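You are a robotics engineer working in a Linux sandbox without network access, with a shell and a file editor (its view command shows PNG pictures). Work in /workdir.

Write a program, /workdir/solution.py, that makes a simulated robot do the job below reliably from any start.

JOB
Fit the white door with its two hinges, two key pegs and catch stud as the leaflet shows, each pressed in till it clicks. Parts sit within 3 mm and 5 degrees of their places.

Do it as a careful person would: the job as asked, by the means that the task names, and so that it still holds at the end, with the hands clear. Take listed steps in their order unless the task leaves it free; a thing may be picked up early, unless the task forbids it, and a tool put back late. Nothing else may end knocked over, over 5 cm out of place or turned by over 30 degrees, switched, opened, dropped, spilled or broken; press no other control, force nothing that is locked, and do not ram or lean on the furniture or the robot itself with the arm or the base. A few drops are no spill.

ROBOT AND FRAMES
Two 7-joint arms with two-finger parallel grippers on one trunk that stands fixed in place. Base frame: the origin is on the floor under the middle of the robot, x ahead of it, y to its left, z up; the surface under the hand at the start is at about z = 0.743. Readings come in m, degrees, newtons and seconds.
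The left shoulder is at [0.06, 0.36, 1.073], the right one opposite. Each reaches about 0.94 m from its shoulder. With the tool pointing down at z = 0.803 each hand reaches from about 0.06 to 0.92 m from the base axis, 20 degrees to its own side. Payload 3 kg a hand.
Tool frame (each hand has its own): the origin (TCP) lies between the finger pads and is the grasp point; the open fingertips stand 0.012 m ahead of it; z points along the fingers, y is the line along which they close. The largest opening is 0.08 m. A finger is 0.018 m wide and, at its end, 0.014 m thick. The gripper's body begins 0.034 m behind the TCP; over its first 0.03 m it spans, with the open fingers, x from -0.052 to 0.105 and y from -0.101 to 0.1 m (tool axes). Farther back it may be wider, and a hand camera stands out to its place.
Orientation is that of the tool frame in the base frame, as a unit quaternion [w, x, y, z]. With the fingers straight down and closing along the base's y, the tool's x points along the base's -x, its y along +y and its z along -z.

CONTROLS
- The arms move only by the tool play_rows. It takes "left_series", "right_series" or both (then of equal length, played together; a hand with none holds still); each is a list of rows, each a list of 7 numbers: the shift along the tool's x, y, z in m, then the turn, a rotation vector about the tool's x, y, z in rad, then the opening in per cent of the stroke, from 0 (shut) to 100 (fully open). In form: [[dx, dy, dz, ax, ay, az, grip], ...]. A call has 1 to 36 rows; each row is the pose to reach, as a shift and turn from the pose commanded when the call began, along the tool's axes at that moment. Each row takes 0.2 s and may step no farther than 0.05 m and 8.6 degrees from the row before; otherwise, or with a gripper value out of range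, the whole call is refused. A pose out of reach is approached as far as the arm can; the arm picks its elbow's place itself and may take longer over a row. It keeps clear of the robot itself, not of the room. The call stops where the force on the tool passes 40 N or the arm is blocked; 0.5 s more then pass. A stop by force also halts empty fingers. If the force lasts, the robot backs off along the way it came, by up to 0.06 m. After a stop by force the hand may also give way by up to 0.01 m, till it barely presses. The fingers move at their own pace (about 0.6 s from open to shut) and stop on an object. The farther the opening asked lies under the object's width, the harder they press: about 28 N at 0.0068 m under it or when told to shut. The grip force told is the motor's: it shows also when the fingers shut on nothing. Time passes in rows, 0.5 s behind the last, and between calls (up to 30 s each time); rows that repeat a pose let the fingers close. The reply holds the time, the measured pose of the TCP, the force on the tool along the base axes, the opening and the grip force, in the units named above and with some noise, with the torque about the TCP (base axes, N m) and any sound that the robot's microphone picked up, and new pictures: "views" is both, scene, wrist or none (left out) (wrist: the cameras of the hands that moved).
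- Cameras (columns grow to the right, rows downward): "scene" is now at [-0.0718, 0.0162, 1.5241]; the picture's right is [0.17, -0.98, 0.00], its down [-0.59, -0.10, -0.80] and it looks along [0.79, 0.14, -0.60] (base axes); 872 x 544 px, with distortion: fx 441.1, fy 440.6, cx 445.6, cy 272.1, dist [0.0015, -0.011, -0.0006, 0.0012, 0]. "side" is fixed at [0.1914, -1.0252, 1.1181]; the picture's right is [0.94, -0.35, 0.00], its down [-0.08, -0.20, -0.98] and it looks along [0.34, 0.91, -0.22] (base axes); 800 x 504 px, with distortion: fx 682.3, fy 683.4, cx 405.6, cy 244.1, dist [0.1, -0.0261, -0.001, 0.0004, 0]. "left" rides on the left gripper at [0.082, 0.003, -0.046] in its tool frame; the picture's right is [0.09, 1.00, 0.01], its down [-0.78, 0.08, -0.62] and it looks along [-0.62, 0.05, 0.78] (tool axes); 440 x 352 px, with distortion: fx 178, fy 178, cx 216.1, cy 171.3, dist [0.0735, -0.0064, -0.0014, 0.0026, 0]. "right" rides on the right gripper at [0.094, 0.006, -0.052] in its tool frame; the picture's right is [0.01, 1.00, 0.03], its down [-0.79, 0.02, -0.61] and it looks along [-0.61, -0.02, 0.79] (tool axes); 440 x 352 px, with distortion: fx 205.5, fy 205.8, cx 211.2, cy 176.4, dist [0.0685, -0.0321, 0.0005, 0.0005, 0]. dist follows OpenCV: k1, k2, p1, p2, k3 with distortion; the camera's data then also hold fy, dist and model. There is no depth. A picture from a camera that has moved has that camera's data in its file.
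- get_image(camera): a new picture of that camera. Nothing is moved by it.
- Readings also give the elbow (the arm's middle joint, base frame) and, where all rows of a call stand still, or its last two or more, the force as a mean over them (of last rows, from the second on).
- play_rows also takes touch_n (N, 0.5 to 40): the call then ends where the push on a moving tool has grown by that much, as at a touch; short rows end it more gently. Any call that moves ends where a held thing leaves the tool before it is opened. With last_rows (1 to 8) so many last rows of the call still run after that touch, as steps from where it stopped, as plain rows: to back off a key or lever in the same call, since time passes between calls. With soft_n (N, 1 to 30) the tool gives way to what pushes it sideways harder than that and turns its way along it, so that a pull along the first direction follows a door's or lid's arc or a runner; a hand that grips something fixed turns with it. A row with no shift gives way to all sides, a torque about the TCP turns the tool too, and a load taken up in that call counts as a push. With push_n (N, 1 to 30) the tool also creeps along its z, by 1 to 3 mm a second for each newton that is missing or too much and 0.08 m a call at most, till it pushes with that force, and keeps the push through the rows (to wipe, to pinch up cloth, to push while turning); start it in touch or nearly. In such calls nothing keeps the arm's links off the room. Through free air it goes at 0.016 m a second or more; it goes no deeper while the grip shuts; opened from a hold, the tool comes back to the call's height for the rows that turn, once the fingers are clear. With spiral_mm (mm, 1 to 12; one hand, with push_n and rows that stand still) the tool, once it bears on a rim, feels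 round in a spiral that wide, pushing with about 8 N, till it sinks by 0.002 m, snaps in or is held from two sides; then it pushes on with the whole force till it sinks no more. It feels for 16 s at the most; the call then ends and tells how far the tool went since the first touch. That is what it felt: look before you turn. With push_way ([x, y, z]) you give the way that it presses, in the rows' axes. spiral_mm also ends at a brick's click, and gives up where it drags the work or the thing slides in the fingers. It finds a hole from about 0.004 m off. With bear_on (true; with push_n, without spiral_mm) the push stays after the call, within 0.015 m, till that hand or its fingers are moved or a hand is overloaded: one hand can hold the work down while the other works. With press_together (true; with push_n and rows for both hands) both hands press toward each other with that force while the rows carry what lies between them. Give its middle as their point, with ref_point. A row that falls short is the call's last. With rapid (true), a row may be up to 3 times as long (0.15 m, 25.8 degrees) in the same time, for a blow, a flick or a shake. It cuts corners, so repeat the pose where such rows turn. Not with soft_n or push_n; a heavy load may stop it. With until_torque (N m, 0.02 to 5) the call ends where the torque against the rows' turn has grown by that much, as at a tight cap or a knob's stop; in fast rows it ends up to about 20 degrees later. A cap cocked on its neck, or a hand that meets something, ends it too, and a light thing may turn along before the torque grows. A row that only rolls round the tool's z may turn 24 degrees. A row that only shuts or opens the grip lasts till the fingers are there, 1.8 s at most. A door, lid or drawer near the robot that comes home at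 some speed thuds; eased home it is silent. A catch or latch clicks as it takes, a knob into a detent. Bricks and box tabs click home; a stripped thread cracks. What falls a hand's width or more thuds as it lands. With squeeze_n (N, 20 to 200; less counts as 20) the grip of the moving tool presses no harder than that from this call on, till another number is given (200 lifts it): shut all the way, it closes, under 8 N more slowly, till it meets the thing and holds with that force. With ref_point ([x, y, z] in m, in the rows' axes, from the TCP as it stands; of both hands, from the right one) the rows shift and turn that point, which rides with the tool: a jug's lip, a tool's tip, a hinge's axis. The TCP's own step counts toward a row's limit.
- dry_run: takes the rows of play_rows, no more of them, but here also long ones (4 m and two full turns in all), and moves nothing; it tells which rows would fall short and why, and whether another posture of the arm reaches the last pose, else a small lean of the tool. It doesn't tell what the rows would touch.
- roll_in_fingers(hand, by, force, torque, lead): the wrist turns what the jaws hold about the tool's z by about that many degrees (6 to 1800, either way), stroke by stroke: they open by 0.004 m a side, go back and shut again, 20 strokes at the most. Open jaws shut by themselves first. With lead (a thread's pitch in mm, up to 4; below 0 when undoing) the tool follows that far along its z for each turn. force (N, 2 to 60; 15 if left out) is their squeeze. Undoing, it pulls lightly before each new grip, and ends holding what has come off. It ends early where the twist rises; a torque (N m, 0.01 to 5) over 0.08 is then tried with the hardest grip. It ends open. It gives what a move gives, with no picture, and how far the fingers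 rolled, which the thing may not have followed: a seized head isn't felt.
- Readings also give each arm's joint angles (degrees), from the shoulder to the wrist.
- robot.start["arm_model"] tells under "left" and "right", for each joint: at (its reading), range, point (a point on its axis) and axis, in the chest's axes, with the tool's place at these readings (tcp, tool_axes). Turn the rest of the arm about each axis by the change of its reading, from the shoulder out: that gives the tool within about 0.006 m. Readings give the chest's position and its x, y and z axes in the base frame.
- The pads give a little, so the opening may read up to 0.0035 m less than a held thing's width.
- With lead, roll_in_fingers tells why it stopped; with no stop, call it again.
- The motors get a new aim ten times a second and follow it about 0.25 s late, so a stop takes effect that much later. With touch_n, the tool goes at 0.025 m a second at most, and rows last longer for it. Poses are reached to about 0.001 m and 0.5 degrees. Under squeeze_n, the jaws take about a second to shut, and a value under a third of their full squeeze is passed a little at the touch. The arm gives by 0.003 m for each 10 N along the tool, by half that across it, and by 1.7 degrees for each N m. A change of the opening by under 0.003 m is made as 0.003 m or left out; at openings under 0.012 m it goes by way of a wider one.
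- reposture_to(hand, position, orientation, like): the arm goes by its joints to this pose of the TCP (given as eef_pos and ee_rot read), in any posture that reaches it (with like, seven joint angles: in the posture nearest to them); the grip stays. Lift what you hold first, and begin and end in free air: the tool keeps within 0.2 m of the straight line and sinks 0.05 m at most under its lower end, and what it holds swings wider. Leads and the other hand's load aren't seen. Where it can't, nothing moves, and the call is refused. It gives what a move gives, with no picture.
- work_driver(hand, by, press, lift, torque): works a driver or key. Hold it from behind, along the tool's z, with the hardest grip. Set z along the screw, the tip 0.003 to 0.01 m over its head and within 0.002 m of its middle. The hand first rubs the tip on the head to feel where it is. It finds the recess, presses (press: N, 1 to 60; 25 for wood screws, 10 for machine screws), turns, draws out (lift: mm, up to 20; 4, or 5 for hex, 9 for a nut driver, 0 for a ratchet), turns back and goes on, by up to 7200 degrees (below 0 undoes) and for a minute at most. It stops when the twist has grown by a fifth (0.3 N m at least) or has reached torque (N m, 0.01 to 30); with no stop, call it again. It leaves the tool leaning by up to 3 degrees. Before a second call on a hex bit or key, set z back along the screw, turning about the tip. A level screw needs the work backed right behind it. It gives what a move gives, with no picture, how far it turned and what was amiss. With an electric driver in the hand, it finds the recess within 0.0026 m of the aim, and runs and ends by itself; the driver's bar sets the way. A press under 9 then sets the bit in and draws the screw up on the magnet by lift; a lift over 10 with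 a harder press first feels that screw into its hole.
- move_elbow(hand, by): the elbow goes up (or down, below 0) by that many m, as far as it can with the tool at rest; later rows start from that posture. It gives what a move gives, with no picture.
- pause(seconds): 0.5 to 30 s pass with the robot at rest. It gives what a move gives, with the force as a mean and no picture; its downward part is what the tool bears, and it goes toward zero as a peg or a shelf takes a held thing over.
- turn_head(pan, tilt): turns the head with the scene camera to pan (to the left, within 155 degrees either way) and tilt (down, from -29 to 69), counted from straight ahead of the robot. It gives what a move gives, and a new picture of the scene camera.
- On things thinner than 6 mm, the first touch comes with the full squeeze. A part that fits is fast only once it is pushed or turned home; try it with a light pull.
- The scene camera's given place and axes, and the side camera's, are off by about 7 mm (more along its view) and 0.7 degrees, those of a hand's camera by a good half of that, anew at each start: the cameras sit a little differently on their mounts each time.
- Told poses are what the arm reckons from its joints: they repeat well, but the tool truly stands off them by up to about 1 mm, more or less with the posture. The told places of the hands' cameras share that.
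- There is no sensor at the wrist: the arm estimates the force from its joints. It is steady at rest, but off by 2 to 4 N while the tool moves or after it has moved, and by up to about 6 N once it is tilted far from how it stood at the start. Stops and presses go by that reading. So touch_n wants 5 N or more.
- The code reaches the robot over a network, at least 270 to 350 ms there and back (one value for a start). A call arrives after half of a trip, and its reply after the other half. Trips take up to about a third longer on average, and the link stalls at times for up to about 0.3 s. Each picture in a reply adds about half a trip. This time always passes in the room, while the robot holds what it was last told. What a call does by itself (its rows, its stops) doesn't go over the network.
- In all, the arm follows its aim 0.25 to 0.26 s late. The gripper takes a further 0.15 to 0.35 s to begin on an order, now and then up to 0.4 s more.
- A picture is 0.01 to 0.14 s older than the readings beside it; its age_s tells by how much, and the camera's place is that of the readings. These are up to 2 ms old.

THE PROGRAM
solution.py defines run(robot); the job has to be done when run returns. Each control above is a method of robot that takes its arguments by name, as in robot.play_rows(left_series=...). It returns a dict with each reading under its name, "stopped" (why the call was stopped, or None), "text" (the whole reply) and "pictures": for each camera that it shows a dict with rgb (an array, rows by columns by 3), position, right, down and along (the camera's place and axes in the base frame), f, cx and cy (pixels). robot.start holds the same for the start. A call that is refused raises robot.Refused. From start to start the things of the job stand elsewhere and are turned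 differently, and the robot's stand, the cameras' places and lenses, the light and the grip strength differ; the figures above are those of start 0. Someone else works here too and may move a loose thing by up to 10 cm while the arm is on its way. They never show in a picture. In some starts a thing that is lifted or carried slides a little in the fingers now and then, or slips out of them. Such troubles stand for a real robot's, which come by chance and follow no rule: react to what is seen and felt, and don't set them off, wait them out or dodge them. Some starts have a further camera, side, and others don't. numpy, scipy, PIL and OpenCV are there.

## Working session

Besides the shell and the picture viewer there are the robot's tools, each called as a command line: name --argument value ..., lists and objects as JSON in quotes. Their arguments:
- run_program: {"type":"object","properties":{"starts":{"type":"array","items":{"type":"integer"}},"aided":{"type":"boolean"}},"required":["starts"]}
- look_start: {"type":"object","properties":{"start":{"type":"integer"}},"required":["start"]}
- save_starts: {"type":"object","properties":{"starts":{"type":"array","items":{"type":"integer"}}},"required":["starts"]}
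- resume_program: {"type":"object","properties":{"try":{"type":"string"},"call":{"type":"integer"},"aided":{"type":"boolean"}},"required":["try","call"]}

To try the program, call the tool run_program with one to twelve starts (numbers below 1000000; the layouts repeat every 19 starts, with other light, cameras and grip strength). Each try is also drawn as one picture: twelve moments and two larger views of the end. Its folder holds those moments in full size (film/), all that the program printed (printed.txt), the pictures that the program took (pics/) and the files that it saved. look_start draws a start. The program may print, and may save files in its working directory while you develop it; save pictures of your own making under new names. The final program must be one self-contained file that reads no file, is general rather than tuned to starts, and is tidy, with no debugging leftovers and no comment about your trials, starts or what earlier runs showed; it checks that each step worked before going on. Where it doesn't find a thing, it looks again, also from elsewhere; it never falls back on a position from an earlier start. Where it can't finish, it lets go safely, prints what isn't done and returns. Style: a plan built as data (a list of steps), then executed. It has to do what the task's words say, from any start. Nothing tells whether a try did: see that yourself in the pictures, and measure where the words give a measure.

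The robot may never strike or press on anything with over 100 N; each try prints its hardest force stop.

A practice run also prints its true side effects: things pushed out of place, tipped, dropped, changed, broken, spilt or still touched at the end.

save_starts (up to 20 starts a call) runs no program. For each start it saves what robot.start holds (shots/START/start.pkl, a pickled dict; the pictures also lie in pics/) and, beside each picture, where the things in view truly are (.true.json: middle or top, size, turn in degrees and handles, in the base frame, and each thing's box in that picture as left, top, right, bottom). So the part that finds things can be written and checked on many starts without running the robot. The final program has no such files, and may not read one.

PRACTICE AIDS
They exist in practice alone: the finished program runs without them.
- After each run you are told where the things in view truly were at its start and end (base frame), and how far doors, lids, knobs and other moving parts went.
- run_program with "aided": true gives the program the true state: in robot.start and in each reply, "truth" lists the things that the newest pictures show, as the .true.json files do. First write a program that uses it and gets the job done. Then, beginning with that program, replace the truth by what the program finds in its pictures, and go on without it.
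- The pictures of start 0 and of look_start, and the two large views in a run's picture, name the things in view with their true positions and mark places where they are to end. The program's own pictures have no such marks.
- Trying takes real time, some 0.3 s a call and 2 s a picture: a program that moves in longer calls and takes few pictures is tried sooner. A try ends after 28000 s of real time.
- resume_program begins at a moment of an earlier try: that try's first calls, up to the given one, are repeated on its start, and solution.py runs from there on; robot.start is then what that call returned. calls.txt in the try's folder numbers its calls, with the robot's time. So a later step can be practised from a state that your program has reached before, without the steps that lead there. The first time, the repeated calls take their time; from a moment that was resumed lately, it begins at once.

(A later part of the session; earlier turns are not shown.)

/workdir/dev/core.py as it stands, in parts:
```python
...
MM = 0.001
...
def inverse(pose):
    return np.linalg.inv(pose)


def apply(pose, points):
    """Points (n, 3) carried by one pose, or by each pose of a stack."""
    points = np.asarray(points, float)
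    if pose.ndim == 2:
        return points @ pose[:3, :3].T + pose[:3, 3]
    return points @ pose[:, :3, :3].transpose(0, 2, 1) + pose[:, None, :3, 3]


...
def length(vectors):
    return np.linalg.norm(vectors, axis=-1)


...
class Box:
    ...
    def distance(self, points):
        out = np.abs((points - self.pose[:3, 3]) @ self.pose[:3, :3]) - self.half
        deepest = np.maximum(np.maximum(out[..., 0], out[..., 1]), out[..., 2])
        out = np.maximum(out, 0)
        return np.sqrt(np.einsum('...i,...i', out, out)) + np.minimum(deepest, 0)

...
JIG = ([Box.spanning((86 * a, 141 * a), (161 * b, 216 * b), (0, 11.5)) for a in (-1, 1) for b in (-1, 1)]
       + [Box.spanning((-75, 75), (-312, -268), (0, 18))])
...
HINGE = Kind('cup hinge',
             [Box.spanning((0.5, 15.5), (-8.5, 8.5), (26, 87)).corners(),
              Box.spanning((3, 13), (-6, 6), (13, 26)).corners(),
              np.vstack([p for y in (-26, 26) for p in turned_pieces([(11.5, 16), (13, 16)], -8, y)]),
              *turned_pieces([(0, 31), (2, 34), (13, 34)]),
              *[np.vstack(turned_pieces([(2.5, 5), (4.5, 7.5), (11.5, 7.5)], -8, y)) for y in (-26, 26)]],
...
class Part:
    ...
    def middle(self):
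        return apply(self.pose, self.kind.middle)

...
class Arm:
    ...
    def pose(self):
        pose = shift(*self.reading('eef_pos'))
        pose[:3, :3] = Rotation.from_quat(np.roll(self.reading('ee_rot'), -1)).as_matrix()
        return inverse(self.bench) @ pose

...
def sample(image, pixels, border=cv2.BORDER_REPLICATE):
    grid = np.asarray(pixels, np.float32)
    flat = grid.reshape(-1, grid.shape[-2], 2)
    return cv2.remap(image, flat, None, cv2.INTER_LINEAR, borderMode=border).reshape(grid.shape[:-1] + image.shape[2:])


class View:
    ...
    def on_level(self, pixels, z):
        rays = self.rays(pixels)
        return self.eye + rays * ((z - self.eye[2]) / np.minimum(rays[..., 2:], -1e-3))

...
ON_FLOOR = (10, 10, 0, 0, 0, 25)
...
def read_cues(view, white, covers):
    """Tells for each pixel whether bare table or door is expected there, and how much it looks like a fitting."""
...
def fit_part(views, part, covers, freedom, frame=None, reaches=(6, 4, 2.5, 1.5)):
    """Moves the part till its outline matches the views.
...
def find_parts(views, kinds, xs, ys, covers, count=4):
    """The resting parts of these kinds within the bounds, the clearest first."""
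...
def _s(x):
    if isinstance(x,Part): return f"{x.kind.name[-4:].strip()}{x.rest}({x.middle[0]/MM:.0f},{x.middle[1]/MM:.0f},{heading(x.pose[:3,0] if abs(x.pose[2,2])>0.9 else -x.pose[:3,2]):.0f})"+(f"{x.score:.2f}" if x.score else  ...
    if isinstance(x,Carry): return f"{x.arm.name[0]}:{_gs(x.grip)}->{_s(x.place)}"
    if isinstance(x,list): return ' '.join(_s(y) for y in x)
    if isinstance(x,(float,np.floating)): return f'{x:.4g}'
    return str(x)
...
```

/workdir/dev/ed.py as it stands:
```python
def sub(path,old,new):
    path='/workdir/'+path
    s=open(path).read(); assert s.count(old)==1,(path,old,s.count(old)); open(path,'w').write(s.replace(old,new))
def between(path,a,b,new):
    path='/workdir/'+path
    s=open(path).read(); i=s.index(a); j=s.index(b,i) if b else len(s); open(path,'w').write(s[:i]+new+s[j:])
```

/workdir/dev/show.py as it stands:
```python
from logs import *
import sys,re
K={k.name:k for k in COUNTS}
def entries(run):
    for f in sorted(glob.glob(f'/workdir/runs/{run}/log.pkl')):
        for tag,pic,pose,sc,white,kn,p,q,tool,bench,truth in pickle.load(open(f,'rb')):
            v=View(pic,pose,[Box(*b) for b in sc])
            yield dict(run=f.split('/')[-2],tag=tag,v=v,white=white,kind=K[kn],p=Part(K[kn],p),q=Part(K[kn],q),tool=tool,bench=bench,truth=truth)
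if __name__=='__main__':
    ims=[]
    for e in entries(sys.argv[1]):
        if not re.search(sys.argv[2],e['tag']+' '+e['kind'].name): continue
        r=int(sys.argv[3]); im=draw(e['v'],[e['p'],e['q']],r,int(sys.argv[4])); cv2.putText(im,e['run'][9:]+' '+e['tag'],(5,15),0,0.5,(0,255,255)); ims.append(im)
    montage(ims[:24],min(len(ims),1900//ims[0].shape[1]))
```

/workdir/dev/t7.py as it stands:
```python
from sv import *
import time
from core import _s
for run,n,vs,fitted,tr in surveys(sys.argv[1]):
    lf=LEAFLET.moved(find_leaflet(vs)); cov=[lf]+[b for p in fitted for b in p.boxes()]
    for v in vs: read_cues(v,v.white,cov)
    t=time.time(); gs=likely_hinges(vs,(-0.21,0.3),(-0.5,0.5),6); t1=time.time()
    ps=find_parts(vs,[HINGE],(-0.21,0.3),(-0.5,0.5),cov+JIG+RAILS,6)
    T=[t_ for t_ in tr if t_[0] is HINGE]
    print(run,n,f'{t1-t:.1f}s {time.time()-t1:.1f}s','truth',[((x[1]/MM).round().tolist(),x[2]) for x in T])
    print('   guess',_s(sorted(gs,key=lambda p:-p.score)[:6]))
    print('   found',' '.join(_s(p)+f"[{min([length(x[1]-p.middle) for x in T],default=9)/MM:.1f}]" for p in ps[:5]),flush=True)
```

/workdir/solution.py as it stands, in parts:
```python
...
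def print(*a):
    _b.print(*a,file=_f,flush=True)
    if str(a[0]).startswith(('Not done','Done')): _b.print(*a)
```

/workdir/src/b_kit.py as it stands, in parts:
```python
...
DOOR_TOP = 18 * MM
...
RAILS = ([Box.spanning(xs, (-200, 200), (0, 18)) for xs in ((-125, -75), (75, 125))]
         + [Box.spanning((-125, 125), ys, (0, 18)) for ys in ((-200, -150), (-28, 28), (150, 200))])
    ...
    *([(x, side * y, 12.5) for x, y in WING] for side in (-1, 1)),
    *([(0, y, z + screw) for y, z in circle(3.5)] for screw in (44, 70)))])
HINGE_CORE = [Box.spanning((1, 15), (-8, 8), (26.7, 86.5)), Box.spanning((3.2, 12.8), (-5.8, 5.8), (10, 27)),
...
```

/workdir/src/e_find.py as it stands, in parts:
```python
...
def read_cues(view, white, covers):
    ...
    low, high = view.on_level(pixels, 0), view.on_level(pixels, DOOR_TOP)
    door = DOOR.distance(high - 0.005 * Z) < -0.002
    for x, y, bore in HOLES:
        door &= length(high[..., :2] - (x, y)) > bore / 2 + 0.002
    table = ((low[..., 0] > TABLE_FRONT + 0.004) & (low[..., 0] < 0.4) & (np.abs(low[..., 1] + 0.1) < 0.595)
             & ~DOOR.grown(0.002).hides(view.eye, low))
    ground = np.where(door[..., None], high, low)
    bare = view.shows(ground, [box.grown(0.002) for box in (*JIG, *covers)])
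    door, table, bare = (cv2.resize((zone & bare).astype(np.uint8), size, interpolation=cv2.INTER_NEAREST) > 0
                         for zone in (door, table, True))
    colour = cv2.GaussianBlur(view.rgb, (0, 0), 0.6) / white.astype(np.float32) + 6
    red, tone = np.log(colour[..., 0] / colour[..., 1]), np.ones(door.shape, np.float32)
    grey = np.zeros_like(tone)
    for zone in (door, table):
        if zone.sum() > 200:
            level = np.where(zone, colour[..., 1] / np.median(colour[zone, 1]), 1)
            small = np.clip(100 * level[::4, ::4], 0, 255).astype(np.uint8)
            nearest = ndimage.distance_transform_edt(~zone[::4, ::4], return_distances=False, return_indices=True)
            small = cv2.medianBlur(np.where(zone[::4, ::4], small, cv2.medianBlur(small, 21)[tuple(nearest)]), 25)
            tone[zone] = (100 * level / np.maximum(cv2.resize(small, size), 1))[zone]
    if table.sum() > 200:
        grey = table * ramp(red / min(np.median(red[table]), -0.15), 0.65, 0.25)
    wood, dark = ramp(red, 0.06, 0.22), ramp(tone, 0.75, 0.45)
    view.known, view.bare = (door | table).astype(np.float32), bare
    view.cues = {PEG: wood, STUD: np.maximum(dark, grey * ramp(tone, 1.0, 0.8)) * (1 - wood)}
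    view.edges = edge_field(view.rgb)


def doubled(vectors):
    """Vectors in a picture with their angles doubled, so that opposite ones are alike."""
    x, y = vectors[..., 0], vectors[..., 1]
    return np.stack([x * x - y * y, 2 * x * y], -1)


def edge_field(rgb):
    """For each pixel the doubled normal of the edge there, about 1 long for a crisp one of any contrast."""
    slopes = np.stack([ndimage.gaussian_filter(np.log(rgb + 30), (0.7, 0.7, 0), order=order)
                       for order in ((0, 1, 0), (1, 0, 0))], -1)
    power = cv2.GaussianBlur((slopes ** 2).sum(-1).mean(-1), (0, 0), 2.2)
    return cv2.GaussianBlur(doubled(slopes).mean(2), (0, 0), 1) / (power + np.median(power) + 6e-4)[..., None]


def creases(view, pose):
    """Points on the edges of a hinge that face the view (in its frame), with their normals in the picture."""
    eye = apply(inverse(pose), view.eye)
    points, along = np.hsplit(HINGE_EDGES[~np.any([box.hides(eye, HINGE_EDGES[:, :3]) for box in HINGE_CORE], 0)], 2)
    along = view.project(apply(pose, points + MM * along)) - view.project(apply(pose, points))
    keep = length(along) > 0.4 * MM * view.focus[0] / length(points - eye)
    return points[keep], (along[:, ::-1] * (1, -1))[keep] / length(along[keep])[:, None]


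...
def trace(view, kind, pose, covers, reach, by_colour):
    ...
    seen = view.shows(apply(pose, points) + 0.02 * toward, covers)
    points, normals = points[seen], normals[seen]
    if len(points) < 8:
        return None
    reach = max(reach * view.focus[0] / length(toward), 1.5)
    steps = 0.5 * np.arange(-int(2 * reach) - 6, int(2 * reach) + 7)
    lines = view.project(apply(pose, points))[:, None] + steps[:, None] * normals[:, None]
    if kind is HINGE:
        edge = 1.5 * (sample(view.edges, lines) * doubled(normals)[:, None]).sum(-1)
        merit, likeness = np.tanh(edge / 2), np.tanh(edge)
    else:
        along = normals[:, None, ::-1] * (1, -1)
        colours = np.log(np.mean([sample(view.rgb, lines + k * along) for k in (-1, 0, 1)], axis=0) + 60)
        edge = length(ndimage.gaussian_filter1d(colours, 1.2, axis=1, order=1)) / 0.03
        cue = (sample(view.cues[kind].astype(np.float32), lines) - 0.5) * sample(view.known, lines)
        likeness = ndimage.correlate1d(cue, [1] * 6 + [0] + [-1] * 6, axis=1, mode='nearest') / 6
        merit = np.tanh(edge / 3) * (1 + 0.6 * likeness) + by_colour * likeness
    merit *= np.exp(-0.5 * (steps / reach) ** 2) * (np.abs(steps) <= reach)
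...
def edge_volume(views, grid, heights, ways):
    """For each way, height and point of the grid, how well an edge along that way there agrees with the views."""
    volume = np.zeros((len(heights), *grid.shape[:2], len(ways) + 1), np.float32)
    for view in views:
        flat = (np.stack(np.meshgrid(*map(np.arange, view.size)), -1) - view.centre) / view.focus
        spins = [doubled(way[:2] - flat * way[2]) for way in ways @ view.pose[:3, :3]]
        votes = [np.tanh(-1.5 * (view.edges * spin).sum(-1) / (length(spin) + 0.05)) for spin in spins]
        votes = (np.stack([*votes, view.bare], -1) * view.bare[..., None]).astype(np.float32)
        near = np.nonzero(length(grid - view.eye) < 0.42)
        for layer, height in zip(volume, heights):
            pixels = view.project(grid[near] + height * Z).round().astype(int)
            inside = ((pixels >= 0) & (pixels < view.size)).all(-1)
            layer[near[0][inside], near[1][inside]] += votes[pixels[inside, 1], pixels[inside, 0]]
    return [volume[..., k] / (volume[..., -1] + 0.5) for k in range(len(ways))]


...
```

View /workdir/pics/a.png

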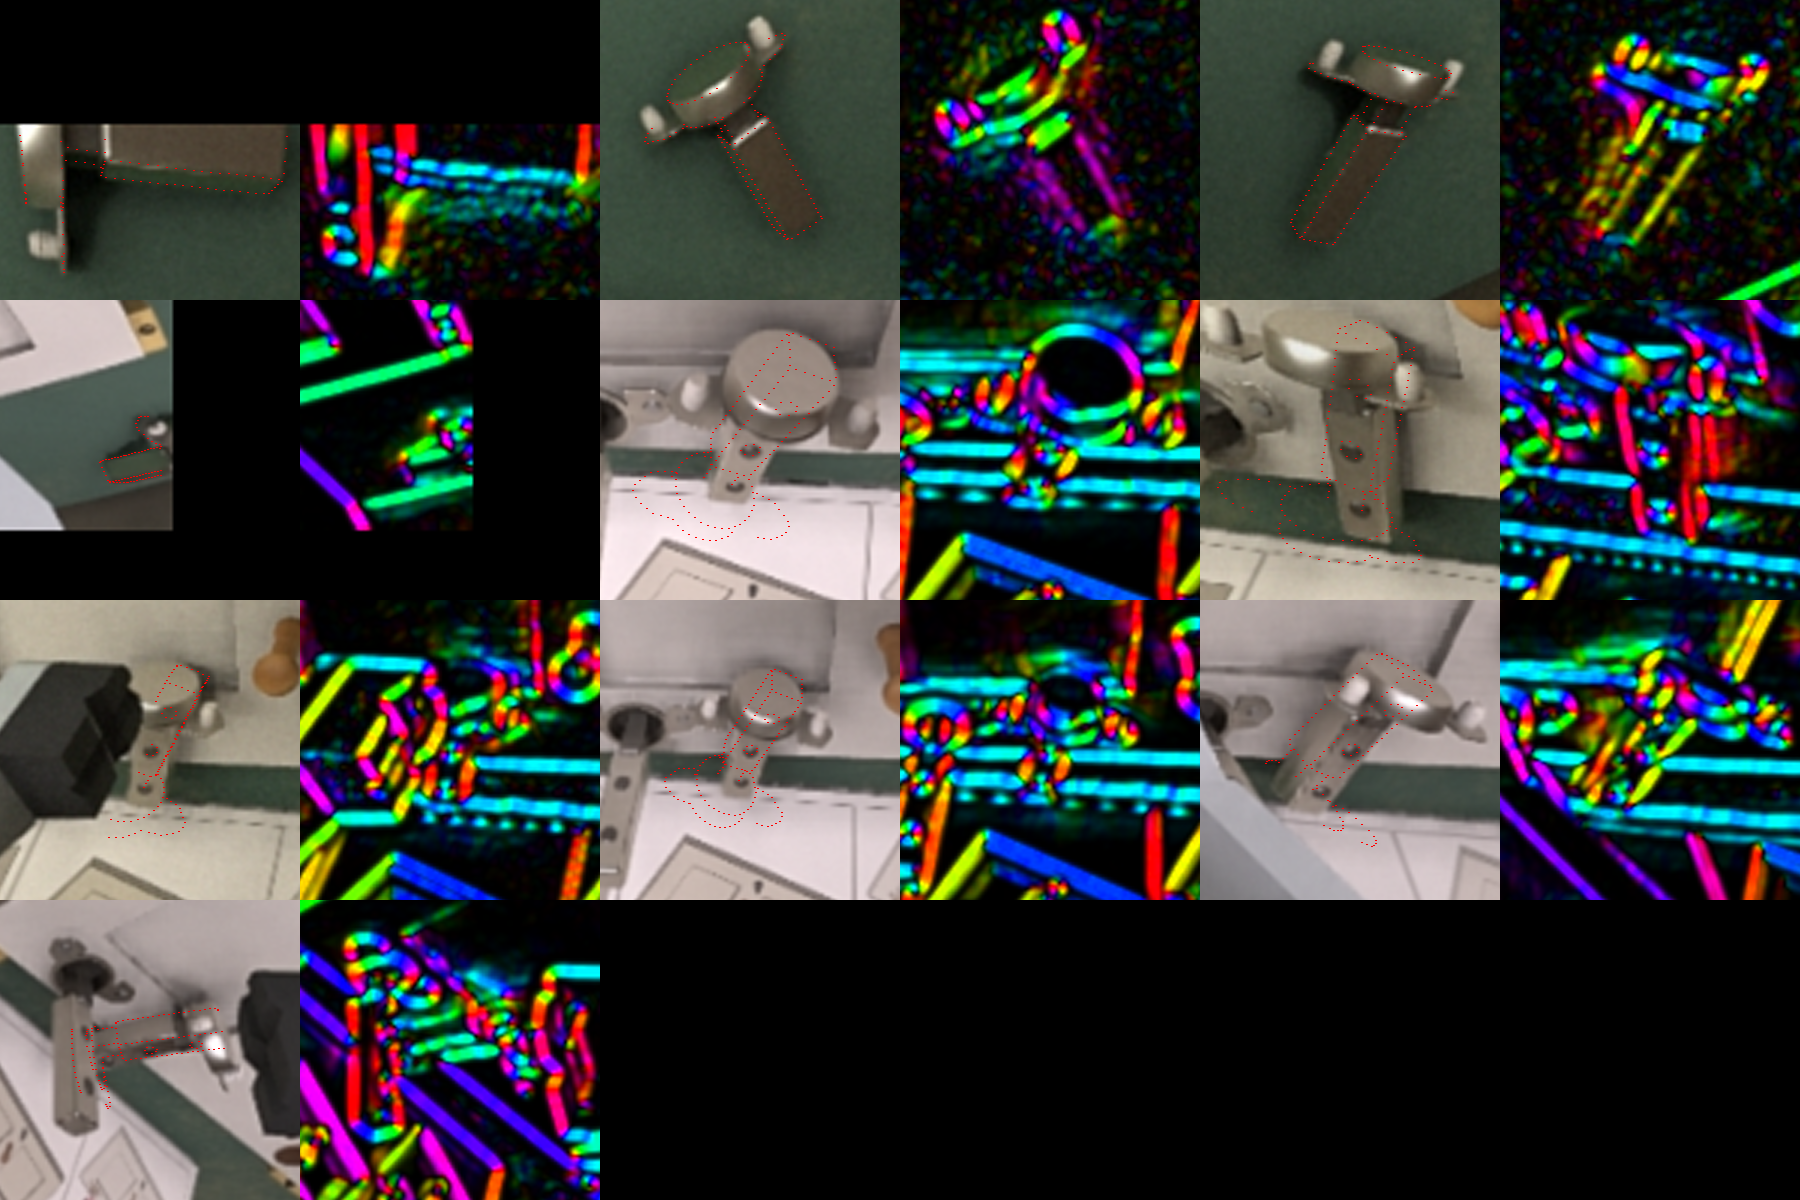

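```bash
cd /workdir/dev && cat > /tmp/e1.py <<'EOF'
from ed import *
sub('src/b_kit.py',"""    *([(0, y, z + screw)""","""    *([(-8, y - 3.7, 11), (-8, y - 3.7, 3), (-8, y + 3.7, 3), (-8, y + 3.7, 11)] for y in (-26, 26)),
    *([(0, y, z + screw)""")
between('src/e_find.py',"    slopes = np.stack([ndimage.gaussian_filter(np.log(rgb + 30)","def creases",'''    red, green, blue = np.log(rgb + 15).transpose(2, 0, 1)
    slopes = np.array([[ndimage.gaussian_filter(shade, blur, order=order) for order in ((0, 1), (1, 0))]
                       for shade, blur in (((red + green + blue) / 3, 0.7), (1.7 * (red - green), 1.1))]).transpose(0, 2, 3, 1)
    power = cv2.GaussianBlur((slopes ** 2).sum((0, 3)), (0, 0), 2.2)
    return cv2.GaussianBlur(doubled(slopes).sum(0), (0, 0), 1) / (power + np.median(power) + 4e-4)[..., None]


''')
sub('src/e_find.py','''    door, table, bare = (cv2.resize((zone & bare).astype(np.uint8), size, interpolation=cv2.INTER_NEAREST) > 0
                         for zone in (door, table, True))''','''    on_rail = np.any([rail.distance(view.on_level(pixels, DOOR_TOP - 0.003)) < 0 for rail in RAILS], axis=0)
    plain = np.any([ndimage.binary_erosion(zone & bare, iterations=k, border_value=1)
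                    for zone, k in ((table, 1), (door & on_rail, 2), (door & ~on_rail, 2))], axis=0)
    door, table, plain = (cv2.resize((zone & bare).astype(np.uint8), size, interpolation=cv2.INTER_NEAREST) > 0
                          for zone in (door, table, plain))''')
sub('src/e_find.py',"view.known, view.bare = (door | table).astype(np.float32), bare","view.known, view.plain = (door | table).astype(np.float32), plain.astype(np.float32)")
sub('src/e_find.py',"(np.stack([*votes, view.bare], -1) * view.bare[..., None])","(np.stack([*votes, view.plain], -1) * view.plain[..., None])")
sub('src/e_find.py',"        edge = 1.5 * (sample(view.edges, lines) * doubled(normals)[:, None]).sum(-1)\n","        edge = (sample(view.edges, lines) * doubled(normals)[:, None]).sum(-1) * (0.6 + 1.2 * sample(view.plain, lines))\n")
EOF
PYTHONPATH=. python /tmp/e1.py && ./build.sh && (python t7.py '015_start[0]' ; python t7.py '015_start1[0]'; python t7.py '012_start[0135]') | cut -c1-190
```

```text
015_start0 0 3.3s 3.6s truth [([-104.0, 389.0, 10.0], 103), ([73.0, 292.0, 10.0], 103)]
   guess inge0(72,292,-150)0.32 inge0(-105,388,-132)0.27 inge2(-105,394,-138)0.25 inge2(-126,-254,-162)0.22 inge2(-84,412,36)0.22 inge2(75,292,-150)0.22
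   found inge0(73,292,-149)0.51[0.1] inge0(-104,389,-135)0.46[0.8] inge2(-104,-281,86)0.23[600.6]
015_start0 1 3.1s 3.4s truth [([-104.0, 389.0, 10.0], 103), ([98.0, -74.0, 34.0], 90)]
   guess inge0(-105,388,-132)0.26 inge2(-105,394,-138)0.25 inge2(-84,412,42)0.22 inge2(96,-74,156)0.19 inge0(-81,409,36)0.18 inge2(-138,370,132)0.17
   found inge0(-104,389,-136)0.45[0.8] inge2(97,-74,155)0.31[1.2]
015_start0 2 3.0s 3.4s truth [([-0.0, 90.0, 22.0], 103), ([98.0, -74.0, 34.0], 90)]
   guess inge0(0,91,-90)0.32 inge2(0,91,-90)0.29 inge2(0,91,-90)0.29 inge2(0,109,96)0.25 inge0(3,121,90)0.24 inge2(0,115,90)0.24
   found inge0(1,90,-90)0.50[2.0] inge2(97,-74,155)0.31[1.2]
015_start0 3 3.4s 3.1s truth [([100.0, -69.0, 34.0], 90)]
   guess inge2(99,-68,168)0.16 inge0(-165,-485,168)0.15
   found inge2(99,-69,169)0.30[1.1]
015_start10 0 3.1s 3.6s truth [([142.0, 291.0, 10.0], 103), ([-76.0, 332.0, 10.0], 103)]
   guess inge0(-75,331,36)0.38 inge2(-78,331,36)0.34 inge0(141,292,-96)0.33 inge0(-102,313,-144)0.29 inge2(-99,316,-144)0.28 inge2(147,295,-96)0.28
   found inge0(-75,332,34)0.50[0.7] inge0(141,291,-99)0.44[1.5] inge0(-95,-293,99)0.21[625.1]
015_start10 1 3.2s 3.8s truth [([142.0, 291.0, 10.0], 103), ([0.0, 91.0, 22.0], 103)]
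   guess inge0(141,292,-96)0.33 inge0(0,91,-90)0.31 inge2(147,295,-96)0.27 inge2(3,94,-90)0.26 inge0(0,112,96)0.25 inge2(0,91,-90)0.25
   found inge0(141,291,-99)0.45[1.4] inge0(1,90,-90)0.43[1.7]
015_start10 2 3.1s 3.5s truth [([-1.0, -91.0, 22.0], 103), ([0.0, 91.0, 22.0], 103)]
   guess inge0(0,-92,90)0.31 inge0(0,91,-90)0.29 inge2(6,-95,84)0.27 inge2(0,-92,90)0.26 inge2(3,94,-90)0.26 inge0(0,-89,96)0.26
   found inge0(-0,-91,90)0.45[0.5] inge0(1,90,-90)0.42[1.6]
015_start10 3 3.1s 3.6s truth [([21.0, -102.0, 22.0], 103), ([0.0, 91.0, 22.0], 103)]
   guess inge2(27,-107,78)0.31 inge0(0,91,-90)0.30 inge0(21,-104,84)0.30 inge2(24,-107,78)0.27 inge2(3,94,-90)0.26 inge0(21,-101,90)0.26
   found inge0(23,-102,85)0.48[1.5] inge0(1,90,-90)0.43[2.0]
012_start0 0 3.3s 3.7s truth [([-104.0, 389.0, 10.0], 103), ([73.0, 292.0, 10.0], 103)]
   guess inge0(72,292,-150)0.31 inge0(-105,388,-132)0.28 inge2(-105,394,-138)0.26 inge2(-84,412,36)0.22 inge2(75,292,-150)0.22 inge2(-126,-254,-162)0.22
   found inge0(73,292,-149)0.51[0.4] inge0(-104,389,-135)0.46[0.9] inge2(-105,-281,86)0.23[600.3]
012_start0 1 3.2s 3.6s truth [([-104.0, 389.0, 10.0], 103), ([73.0, 292.0, 10.0], 103)]
   guess inge0(72,292,-150)0.31 inge0(-105,388,-132)0.27 inge2(-105,394,-138)0.25 inge2(-126,-254,-162)0.23 inge2(-84,412,42)0.22 inge2(75,301,-162)0.22
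   found inge0(73,293,-149)0.49[0.3] inge0(-104,389,-135)0.45[0.8] inge2(-105,-280,88)0.23[599.6]
012_start0 2 3.2s 3.5s truth [([-104.0, 389.0, 10.0], 103), ([73.0, 292.0, 10.0], 103)]
   guess inge0(72,292,-150)0.30 inge0(-105,388,-132)0.28 inge2(-105,394,-138)0.26 inge2(-126,-254,-162)0.22 inge2(-84,412,42)0.22 inge2(-105,-281,84)0.22
   found inge0(73,292,-149)0.50[0.2] inge0(-104,389,-136)0.47[0.9] inge2(-105,-280,88)0.23[599.6]
012_start0 3 3.2s 3.7s truth [([-104.0, 389.0, 10.0], 103), ([-50.0, -105.0, 55.0], 0)]
   guess inge1(-51,-104,30)0.31 inge0(-105,388,-132)0.27 inge2(-105,394,-138)0.25 inge2(-84,412,42)0.22 inge1(-51,-107,24)0.20 inge0(-81,412,42)0.19
   found inge0(-104,389,-135)0.45[1.0] inge1(-50,-105,30)0.43[0.7]
012_start0 4 3.2s 3.8s truth [([-47.0, -102.0, 55.0], 0), ([-116.0, -116.0, 22.0], 113)]
   guess inge1(-48,-101,36)0.32 inge1(-48,-101,24)0.21 inge0(-120,-113,-0)0.19 inge2(-120,-116,-0)0.18 inge0(-120,-131,6)0.18 inge0(-108,-95,-6)0.17
   found inge1(-47,-102,30)0.43[0.8] inge0(-119,-112,0)0.25[7.8]
012_start1 0 3.3s 3.6s truth [([25.0, 308.0, 9.0], 103), ([-145.0, 323.0, 9.0], 103)]
   guess inge0(24,310,168)0.37 inge0(-144,322,60)0.36 inge2(-147,322,60)0.33 inge2(30,310,168)0.26 inge2(54,304,-12)0.25 inge2(-162,301,-120)0.24
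   found inge0(-145,323,58)0.59[0.8] inge0(24,309,169)0.48[2.6]
012_start1 1 3.2s 3.9s truth [([25.0, 308.0, 9.0], 103), ([1.0, 92.0, 21.0], 103)]
   guess inge0(24,310,168)0.36 inge0(0,91,-90)0.29 inge2(30,310,168)0.26 inge2(3,94,-90)0.26 inge0(0,94,-90)0.25 inge2(54,304,-12)0.25
   found inge0(1,92,-89)0.48[0.9] inge0(24,309,169)0.47[2.3]
012_start1 2 3.2s 3.5s truth [([-4.0, 86.0, 43.0], 105), ([0.0, 93.0, 21.0], 103)]
   guess inge0(0,94,-90)0.23 inge2(3,97,-90)0.22 inge2(0,97,-90)0.22 inge0(-6,85,-90)0.21 inge0(0,121,90)0.17 inge2(3,121,96)0.17
   found inge0(-6,85,-88)0.30[9.2] inge2(4,96,-87)0.21[8.5]
012_start3 0 3.2s 3.5s truth [([-3.0, 319.0, 9.0], 103), ([126.0, 256.0, 9.0], 103)]
   guess inge0(123,256,-18)0.46 inge0(-3,319,60)0.40 inge2(-3,316,60)0.34 inge0(105,262,162)0.34 inge2(126,256,-18)0.34 inge0(-15,295,-120)0.31
   found inge0(126,256,-17)0.55[0.2] inge0(-3,320,62)0.51[1.1]
012_start3 1 3.1s 3.6s truth [([-22.0, -87.0, 55.0], 0), ([126.0, 256.0, 9.0], 103)]
   guess inge0(126,256,-18)0.45 inge1(-21,-86,-150)0.38 inge2(126,256,-18)0.34 inge0(105,262,162)0.34 inge1(-21,-89,-156)0.29 inge2(108,262,162)0.28
   found inge0(126,256,-18)0.56[0.1] inge1(-22,-87,-149)0.53[0.7] inge2(106,279,163)0.22[31.9]
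012_start3 2 3.1s 3.5s truth [([-64.0, -117.0, 32.0], 85), ([44.0, -33.0, 24.0], 98)]
   guess inge2(-66,-116,60)0.23 inge0(45,-32,-138)0.23 inge0(42,-35,-138)0.22 inge2(-66,-113,54)0.22 inge0(-66,-119,60)0.22 inge0(-63,-116,60)0.21
   found inge0(43,-34,-139)0.40[1.2] inge2(-65,-117,55)0.31[2.2]
012_start5 0 3.2s 3.5s truth [([-19.0, 290.0, 8.0], 103), ([191.0, 278.0, 8.0], 103)]
   guess inge0(-18,289,-114)0.38 inge2(-18,292,-114)0.30 inge0(189,277,144)0.28 inge0(42,-338,60)0.25 inge2(69,-224,6)0.23 inge2(30,-362,-120)0.22
   found inge0(-19,288,-114)0.58[1.4] inge0(191,279,141)0.42[1.6] inge0(41,-337,65)0.27[629.8]
012_start5 1 3.0s 3.5s truth [([-57.0, -94.0, 54.0], 0), ([191.0, 278.0, 8.0], 103)]
   guess inge1(-57,-95,0)0.30 inge0(189,277,144)0.27 inge1(-57,-95,0)0.24 inge2(198,280,138)0.22 inge2(219,256,-48)0.22 inge0(213,247,-66)0.20
   found inge1(-56,-94,0)0.45[1.2] inge0(192,279,140)0.42[1.3]
012_start5 3 3.1s 3.7s truth [([7.0, -70.0, 27.0], 91), ([-55.0, -146.0, 32.0], 84)]
   guess inge2(6,-71,-144)0.27 inge2(-54,-146,66)0.27 inge2(-54,-143,66)0.24 inge2(-66,-170,-114)0.24 inge0(-54,-146,66)0.23 inge0(-54,-143,66)0.22
   found inge2(6,-71,-142)0.43[1.8] inge2(-55,-147,66)0.33[1.3]
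```

```bash
cd /workdir/dev && cat > t9.py <<'EOF'
from show import *
from core import _s
import time
for e in entries(sys.argv[1]):
    if e['kind'] is not HINGE or not e['tag'].startswith(('look','hover')): continue
    v=e['v']; read_cues(v,e['white'],[]); p=e['p']; p.rest=1 if p.pose[2,2]>0.9 else 0 if p.pose[2,0]>0 else 2
    T=[(apply(inverse(e['bench']),t['centre']),t['tilt']) for t in e['truth'] if t['name']==HINGE.name]
    if not T: continue
    c,tilt=min(T,key=lambda t:length(t[0]-p.middle))
    f=fit_part([v],p,JIG+RAILS,ON_FLOOR); x,y=p.middle[:2]; t=time.time()
    ps=find_parts([v],[HINGE],(x-.05,x+.05),(y-.05,y+.05),JIG+RAILS,2) if e['tag'][0]=='l' else []
    d=lambda q:(apply(inverse(q.pose),c)-HINGE.middle)/MM
    print(e['run'][9:],e['tag'],tilt,_s(f),d(f).round(1),'|',*[_s(q)+str(d(q).round(1)) for q in ps[:2]],f'{time.time()-t:.1f}')
EOF
python t9.py '015*' | cut -c1-200
```

```text
0 look212 103 inge0(72,292,-149)0.57 [ 0.7 -0.3  0.7] | inge0(73,292,-149)0.58[-1.2 -0.4 -0. ] inge1(80,323,-61)0.28[ 23.1 -21.4 -33.7] 0.2
0 hover215 103 inge0(73,291,-150)0.54 [ 0.7 -0.9  0.3] | 0.0
0 look231 103 inge0(0,89,-90)0.52 [-0.6 -0.2  0.6] | inge0(0,89,-90)0.53[-0.4 -0.2  0.7] 0.3
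0 hover234 103 inge0(0,90,-91)0.45 [-0.8 -0.3 -0.3] | 0.0
0 look257 0 inge1(-34,96,60)0.53 [-0.4 -0.1 -0.9] | inge1(-33,99,60)0.53[-3.6 -0.4 -6.5] 0.3
0 hover261 0 inge1(-36,96,61)0.48 [-0.  -1.2 -0.9] | 0.0
0 look302 103 inge0(-104,389,-136)0.62 [ 0.6 -0.3  0.7] | inge0(-104,389,-136)0.61[-0.7 -0.6  0.7] 0.2
0 hover305 103 inge0(-104,388,-135)0.47 [ 0.6 -0.7  0.6] | 0.0
0 look322 103 inge0(0,90,-90)0.53 [-0.7 -0.5 -0. ] | inge0(0,90,-90)0.53[-0.6 -0.5  0. ] 0.3
0 look353 103 inge0(1,89,-90)0.54 [ 1.4 -0.8  0.9] | inge0(0,94,-90)0.54[-7.2 -0.4 -2.7] 0.3
0 hover356 103 inge0(0,89,-90)0.41 [ 1.4 -0.6  0.9] | 0.0
0 look381 0 inge1(-36,-95,-149)0.48 [ 0.1  0.6 -0.9] | inge1(-35,-95,-151)0.50[ 0.9  0.7 -2. ] 0.3
0 hover384 0 inge1(-35,-95,-150)0.45 [ 0.6  0.2 -0.9] | 0.0
0 look406 90 inge2(108,-79,-26)0.23 [ 0.3  0.1 12.5] | inge2(96,-74,155)0.44[0.9 0.2 0.8] inge1(156,-127,-112)0.28[-26.6 -75.   -9.7] 0.3
0 look409 90 inge2(114,-82,-26)0.11 [ 0.2  0.3 19.1] | inge2(96,-74,155)0.43[ 1.2 -0.2  0.5] inge1(142,-127,159)0.21[ 60.5 -33.5 -10. ] 0.3
0 look422 90 inge2(135,-76,-34)0.14 [-0.  14.  32.7] | inge2(99,-68,168)0.41[ 1.8 -0.8  0.8] 0.3
0 look512 0 inge1(95,-117,-125)0.13 [ 7.5 13.5 -7.4] | inge2(100,-69,168)0.50[-17.6 -59.7  13.1] 0.3
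0 look546 0 inge1(95,-117,-127)0.12 [ 7.2 13.5 -7.1] | inge2(100,-69,168)0.48[-17.6 -59.5  13.4] inge2(126,-70,-13)0.35[-34.9  64.3   9.9] 0.3
0 look580 0 inge1(90,-116,-114)0.15 [ 8.2 16.3 -7. ] | inge2(99,-69,169)0.41[-17.2 -60.3  13.9] inge0(120,-139,-20)0.25[27.3  1.7 15.1] 0.3
0 hover583 0 inge1(88,-117,-125)0.10 [ 3.3 19.  -7. ] | 0.0
0 look586 0 inge1(90,-116,-114)0.15 [ 8.1 16.2 -7. ] | inge2(99,-69,169)0.40[-17.4 -60.3  13.9] inge1(137,-120,-21)0.24[-29.5 -21.9  -9.7] 0.3
0 hover589 0 inge1(90,-115,-122)0.17 [ 6.4 18.  -7. ] | 0.0
0 look592 0 inge1(91,-116,-118)0.20 [ 8.5 15.8 -7. ] | inge2(99,-69,168)0.43[-17.1 -60.2  14.5] 0.3
1 look232 103 inge0(-144,324,58)0.49 [1.6 0.2 1.7] | inge0(-145,323,57)0.51[-0.8  0.3  1. ] 0.2
1 hover235 103 inge0(-143,325,57)0.47 [1.9 0.5 3.2] | 0.0
1 look252 103 inge0(1,90,-90)0.53 [-1.6 -1.   0.6] | inge0(1,90,-90)0.53[-1.4 -1.   0.7] 0.3
1 hover255 103 inge0(0,91,-91)0.38 [-1.9 -0.2 -0.8] | 0.0
1 look258 103 inge0(1,90,-90)0.51 [-1.6 -1.   0.8] | inge0(1,90,-90)0.51[-1.6 -1.   0.8] 0.3
1 hover261 103 inge0(0,91,-91)0.40 [-2.  -0.3 -1. ] | 0.0
1 look286 0 inge1(-34,-94,-180)0.51 [ 1.3  0.2 -0.3] | inge1(-33,-94,-179)0.52[ 1.9  0.2 -1.3] 0.3
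1 hover289 0 inge1(-34,-94,-180)0.52 [ 0.8 -0.  -0.3] | 0.0
1 look311 103 inge0(24,309,169)0.43 [-1.   0.7  0.6] | inge0(24,309,169)0.42[-1.9  0.7  1.1] 0.2
1 hover314 103 inge0(24,309,169)0.41 [-1.   0.8  0.4] | 0.0
1 look331 103 inge0(1,89,-90)0.51 [-1.7 -1.6  0.2] | inge0(1,93,-90)0.51[-8.5 -1.7 -2.1] 0.3
1 hover334 103 inge0(-0,91,-91)0.40 [-2.1 -0.6 -1.5] | 0.0
1 look337 103 inge0(1,89,-90)0.50 [-1.7 -1.5  0.4] | inge0(1,93,-90)0.50[-8.8 -1.6 -2. ] 0.3
1 hover340 103 inge0(-0,91,-91)0.39 [-2.1 -0.7 -1.4] | 0.0
1 look367 0 inge1(-35,96,90)0.46 [-0.5  0.9 -0.9] | inge1(-35,99,90)0.49[-3.5  0.9 -7.1] 0.3
1 hover370 0 inge1(-35,95,90)0.46 [-0.1  0.7 -0.9] | 0.0
10 look206 103 inge0(-74,333,34)0.52 [ 2.1 -0.2  1.2] | inge0(-75,332,34)0.53[-0.2 -0.1  0.6] 0.2
10 hover209 103 inge0(-73,333,34)0.50 [2.3 0.5 2.1] | 0.0
10 look225 103 inge0(1,91,-92)0.53 [-0.5 -0.9  0.4] | inge0(1,91,-92)0.54[ 0.1 -1.   0.5] 0.3
10 hover228 103 inge0(1,92,-91)0.42 [-0.8 -0.9 -0.7] | 0.0
10 look231 103 inge0(1,91,-92)0.51 [-0.5 -0.5  0.5] | inge0(1,90,-92)0.52[ 0.1 -0.6  0.6] 0.3
10 look262 103 inge0(143,291,-100)0.45 [ 1.5 -0.5 -0.5] | inge0(143,291,-100)0.47[-1.  -0.6  0.6] 0.2
10 hover265 103 inge0(143,293,-99)0.40 [ 1.2 -0.5 -2. ] | 0.0
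10 look287 103 inge0(1,-88,91)0.49 [-0.6  0.1  0.4] | inge0(1,-88,91)0.50[0.1 0.  0.7] 0.3
10 hover290 103 inge0(1,-89,88)0.30 [-0.7  0.9 -0.1] | 0.0
10 look336 103 inge2(5,-78,86)0.22 [ 7.1 -4.6 12.7] | inge0(2,-91,90)0.41[-0.6  2.2 -0.1] 0.3
10 look339 103 inge2(5,-75,86)0.23 [ 7.  -4.5 15.8] | inge0(2,-90,90)0.42[-0.2  2.3  0.7] 0.3
10 look348 103 inge2(25,-81,82)0.18 [ 6.9 -4.6 23.5] | inge0(19,-103,87)0.46[-0.3  2.   0.8] 0.3
10 look351 103 inge2(25,-83,82)0.21 [ 7.  -4.4 21. ] | inge0(19,-103,87)0.49[-0.4  1.9  0.9] 0.3
10 look360 103 inge2(43,-94,81)0.18 [  7.1 -20.   11. ] | inge0(23,-102,86)0.42[-0.6  1.9 -0.4] 0.3
11 look336 103 inge0(-86,319,75)0.55 [ 0.5 -0.8 -0.2] | inge0(-86,319,75)0.55[-0.1 -0.7 -0.3] 0.2
11 hover339 103 inge0(-85,318,75)0.51 [ 0.5  0.  -0.4] | 0.0
11 look355 103 inge0(1,89,-90)0.54 [-0.4 -0.1  0.5] | inge0(1,89,-90)0.54[-0.1 -0.1  0.5] 0.3
11 hover358 103 inge0(1,91,-91)0.38 [-0.7  0.1 -1. ] | 0.0
11 look361 103 inge0(1,89,-90)0.52 [-0.4 -0.2  0.5] | inge0(1,89,-90)0.52[ 0.  -0.2  0.6] 0.3
11 hover364 103 inge0(1,91,-91)0.41 [-0.7 -0.7 -1.2] | 0.0
11 look389 0 inge1(-35,-95,180)0.53 [ 1.  -0.2 -1.4] | inge1(-34,-95,180)0.55[ 1.8 -0.3 -2.9] 0.3
11 hover392 0 inge1(-34,-94,179)0.48 [ 1.9  0.4 -1.4] | 0.0
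11 look413 103 inge0(143,355,-112)0.59 [0.4 0.4 0.6] | inge0(142,355,-112)0.59[-0.4  0.8  0.5] 0.2
11 hover416 103 inge0(143,354,-112)0.59 [ 0.4 -0.3  0.9] | 0.0
11 look450 103 inge0(143,355,-113)0.49 [ 0.5 -0.2  0.3] | inge0(143,354,-113)0.48[ 0.1 -0.2  0.6] 0.2
11 hover453 103 inge0(144,355,-112)0.50 [ 0.3 -0.3 -0.5] | 0.0
11 look488 103 inge0(143,352,-115)0.60 [0.7 1.3 0.6] | inge0(143,353,-115)0.59[-0.4  1.8  0.3] 0.2
11 hover491 103 inge0(144,351,-115)0.59 [0.8 0.5 1.1] | 0.0
11 look525 103 inge0(143,352,-116)0.48 [0.4 0.1 0. ] | inge0(143,352,-116)0.48[-0.2  0.5  0.4] 0.2
11 hover528 103 inge0(144,352,-116)0.55 [ 0.4 -0.6  0.1] | 0.0
11 look544 103 inge0(-81,321,-133)0.54 [-0.4  0.   0.5] | inge0(-81,321,-133)0.54[-0.8  0.   0.5] 0.2
11 hover547 103 inge0(-81,322,-133)0.55 [-0.5  0.7  0.1] | 0.0
11 look570 0 inge1(-35,91,89)0.46 [ 0.  -0.1  0.3] | inge1(-35,94,90)0.49[-3.  -0.6 -5.7] 0.3
11 hover573 0 inge1(-35,91,88)0.46 [ 0.1 -0.6  0.3] | 0.0
15 look236 103 inge0(-85,283,-104)0.55 [-0.1 -0.2 -0.3] | inge0(-85,283,-104)0.55[-0.6 -0.2 -0.5] inge0(-105,273,-103)0.25[ 2.5 16.9 13.1] 0.2
15 hover239 103 inge0(-86,282,-104)0.43 [0.1 0.6 0.2] | 0.0
15 look277 103 inge0(-82,292,-99)0.57 [-0.1 -1.  -0.2] | inge0(-82,292,-99)0.57[-0.5 -1.  -0.3] 0.2
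15 hover280 103 inge0(-82,293,-99)0.49 [-0.1 -0.3 -0.5] | 0.0
15 look301 0 inge1(-35,95,90)0.57 [-0.5  0.3  0.4] | inge1(-35,92,90)0.58[ 2.3  0.2 -5.3] 0.3
15 hover304 0 inge1(-34,95,90)0.51 [-0.3  0.6  0.4] | 0.0
15 look327 103 inge0(77,365,-97)0.52 [ 1.   0.5 -0.4] | inge0(77,366,-97)0.53[-0.1  1.  -0.7] 0.2
15 hover330 103 inge0(77,364,-97)0.59 [1.2 0.  0.4] | 0.0
15 look376 103 inge0(-80,320,-91)0.52 [ 1.4 -0.8  0.3] | inge0(-80,321,-90)0.54[-0.5 -0.8 -0.4] 0.2
15 hover379 103 inge0(-80,319,-90)0.51 [ 1.6 -0.3  1.3] | 0.0
15 look395 103 inge0(0,90,-90)0.55 [-0.  -0.9 -0.1] | inge0(0,90,-90)0.55[-0.1 -0.9 -0.2] 0.3
15 hover398 103 inge0(-1,92,-90)0.40 [-0.4  0.1 -1.8] | 0.0
15 look401 103 inge0(0,90,-90)0.53 [ 0.1 -0.8  0.3] | inge0(0,90,-90)0.53[ 0.1 -0.8  0.3] 0.3
15 hover404 103 inge0(-1,91,-90)0.38 [-0.2 -0.  -1.3] | 0.0
15 look432 0 inge1(-33,94,90)0.52 [-0.9  0.9  0.8] | inge1(-34,98,90)0.54[-4.7  0.8 -4.8] 0.3
15 hover435 0 inge1(-34,93,90)0.51 [-0.4  0.9  0.8] | 0.0
2 look227 103 inge0(-27,308,-56)0.58 [ 0.8 -0.6  1.5] | inge0(-28,309,-56)0.58[-1.  -0.6  1. ] 0.2
2 hover230 103 inge0(-27,308,-56)0.49 [ 0.9 -0.6  1.7] | 0.0
2 look246 103 inge0(0,91,-90)0.60 [-1.  -0.9  0.2] | inge0(0,91,-90)0.60[-1.  -0.9  0.2] 0.3
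2 hover249 103 inge0(-0,92,-91)0.44 [-1.3 -0.1 -1.1] | 0.0
2 look252 103 inge0(1,91,-90)0.64 [-1.1 -1.2 -0. ] | inge0(1,91,-90)0.64[-1.  -1.2 -0. ] 0.3
2 hover255 103 inge0(-0,92,-90)0.43 [-1.3 -0.4 -1.3] | 0.0
2 look280 0 inge1(-34,-94,-180)0.52 [ 0.2 -0.1 -1.2] | inge1(-34,-94,-180)0.52[ 0.3 -0.1 -1.5] 0.3
2 hover283 0 inge1(-33,-95,179)0.40 [ 1.7 -0.2 -1.2] | 0.0
2 look310 103 inge0(172,305,80)0.59 [0.1 0.4 0.5] | inge0(172,305,80)0.59[-0.1  0.4  0.4] 0.2
2 hover313 103 inge0(172,305,81)0.51 [0.1 0.8 0.3] | 0.0
2 look334 103 inge0(1,91,-90)0.61 [-0.8 -1.6  1. ] | inge0(1,91,-90)0.61[-0.6 -1.6  1. ] 0.3
2 hover337 103 inge0(0,92,-91)0.43 [-1.2 -0.7 -0.6] | 0.0
2 look340 103 inge0(1,91,-90)0.64 [-0.9 -1.2  0.6] | inge0(1,91,-90)0.65[-1.  -1.2  0.6] 0.3
2 hover343 103 inge0(0,92,-91)0.43 [-1.2 -0.8 -0.6] | 0.0
2 look368 0 inge1(-34,-95,180)0.53 [ 0.4 -0.5 -1.2] | inge1(-34,-95,180)0.54[ 0.5 -0.5 -1.5] 0.3
2 hover371 0 inge1(-34,-95,-180)0.55 [ 0.5 -0.8 -1.2] | 0.0
3 look226 103 inge0(-2,320,62)0.53 [1.1 0.1 0.6] | inge0(-2,321,62)0.52[-0.2  0.1  1.3] 0.2
3 hover229 103 inge0(-2,319,62)0.47 [ 0.8  0.4 -0.8] | 0.0
3 look251 103 inge0(2,-89,90)0.54 [-0.8  0.1  0.3] | inge0(2,-88,90)0.54[-0.5  0.1  0.3] 0.3
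3 hover254 103 inge0(1,-91,90)0.42 [-1.3 -0.4 -1.9] | 0.0
3 look279 0 inge1(-35,-94,179)0.54 [ 0.   0.4 -0.1] | inge1(-35,-95,179)0.54[ 0.3  0.3 -0.8] 0.3
3 hover282 0 inge1(-34,-94,-180)0.44 [ 0.6  0.4 -0.1] | 0.0
3 look308 103 inge0(126,256,-19)0.57 [0.7 0.1 0.1] | inge0(126,256,-19)0.56[ 0.1  0.1 -0.1] 0.3
3 hover311 103 inge0(126,256,-18)0.48 [ 0.7 -0.5  0.2] | 0.0
3 look336 0 inge1(-36,-95,-149)0.50 [ 0.5  1.  -0. ] | inge1(-35,-95,-149)0.50[ 1.3  1.1 -1.2] 0.3
3 hover339 0 inge1(-36,-95,-150)0.48 [ 0.2  0.8 -0. ] | 0.0
```

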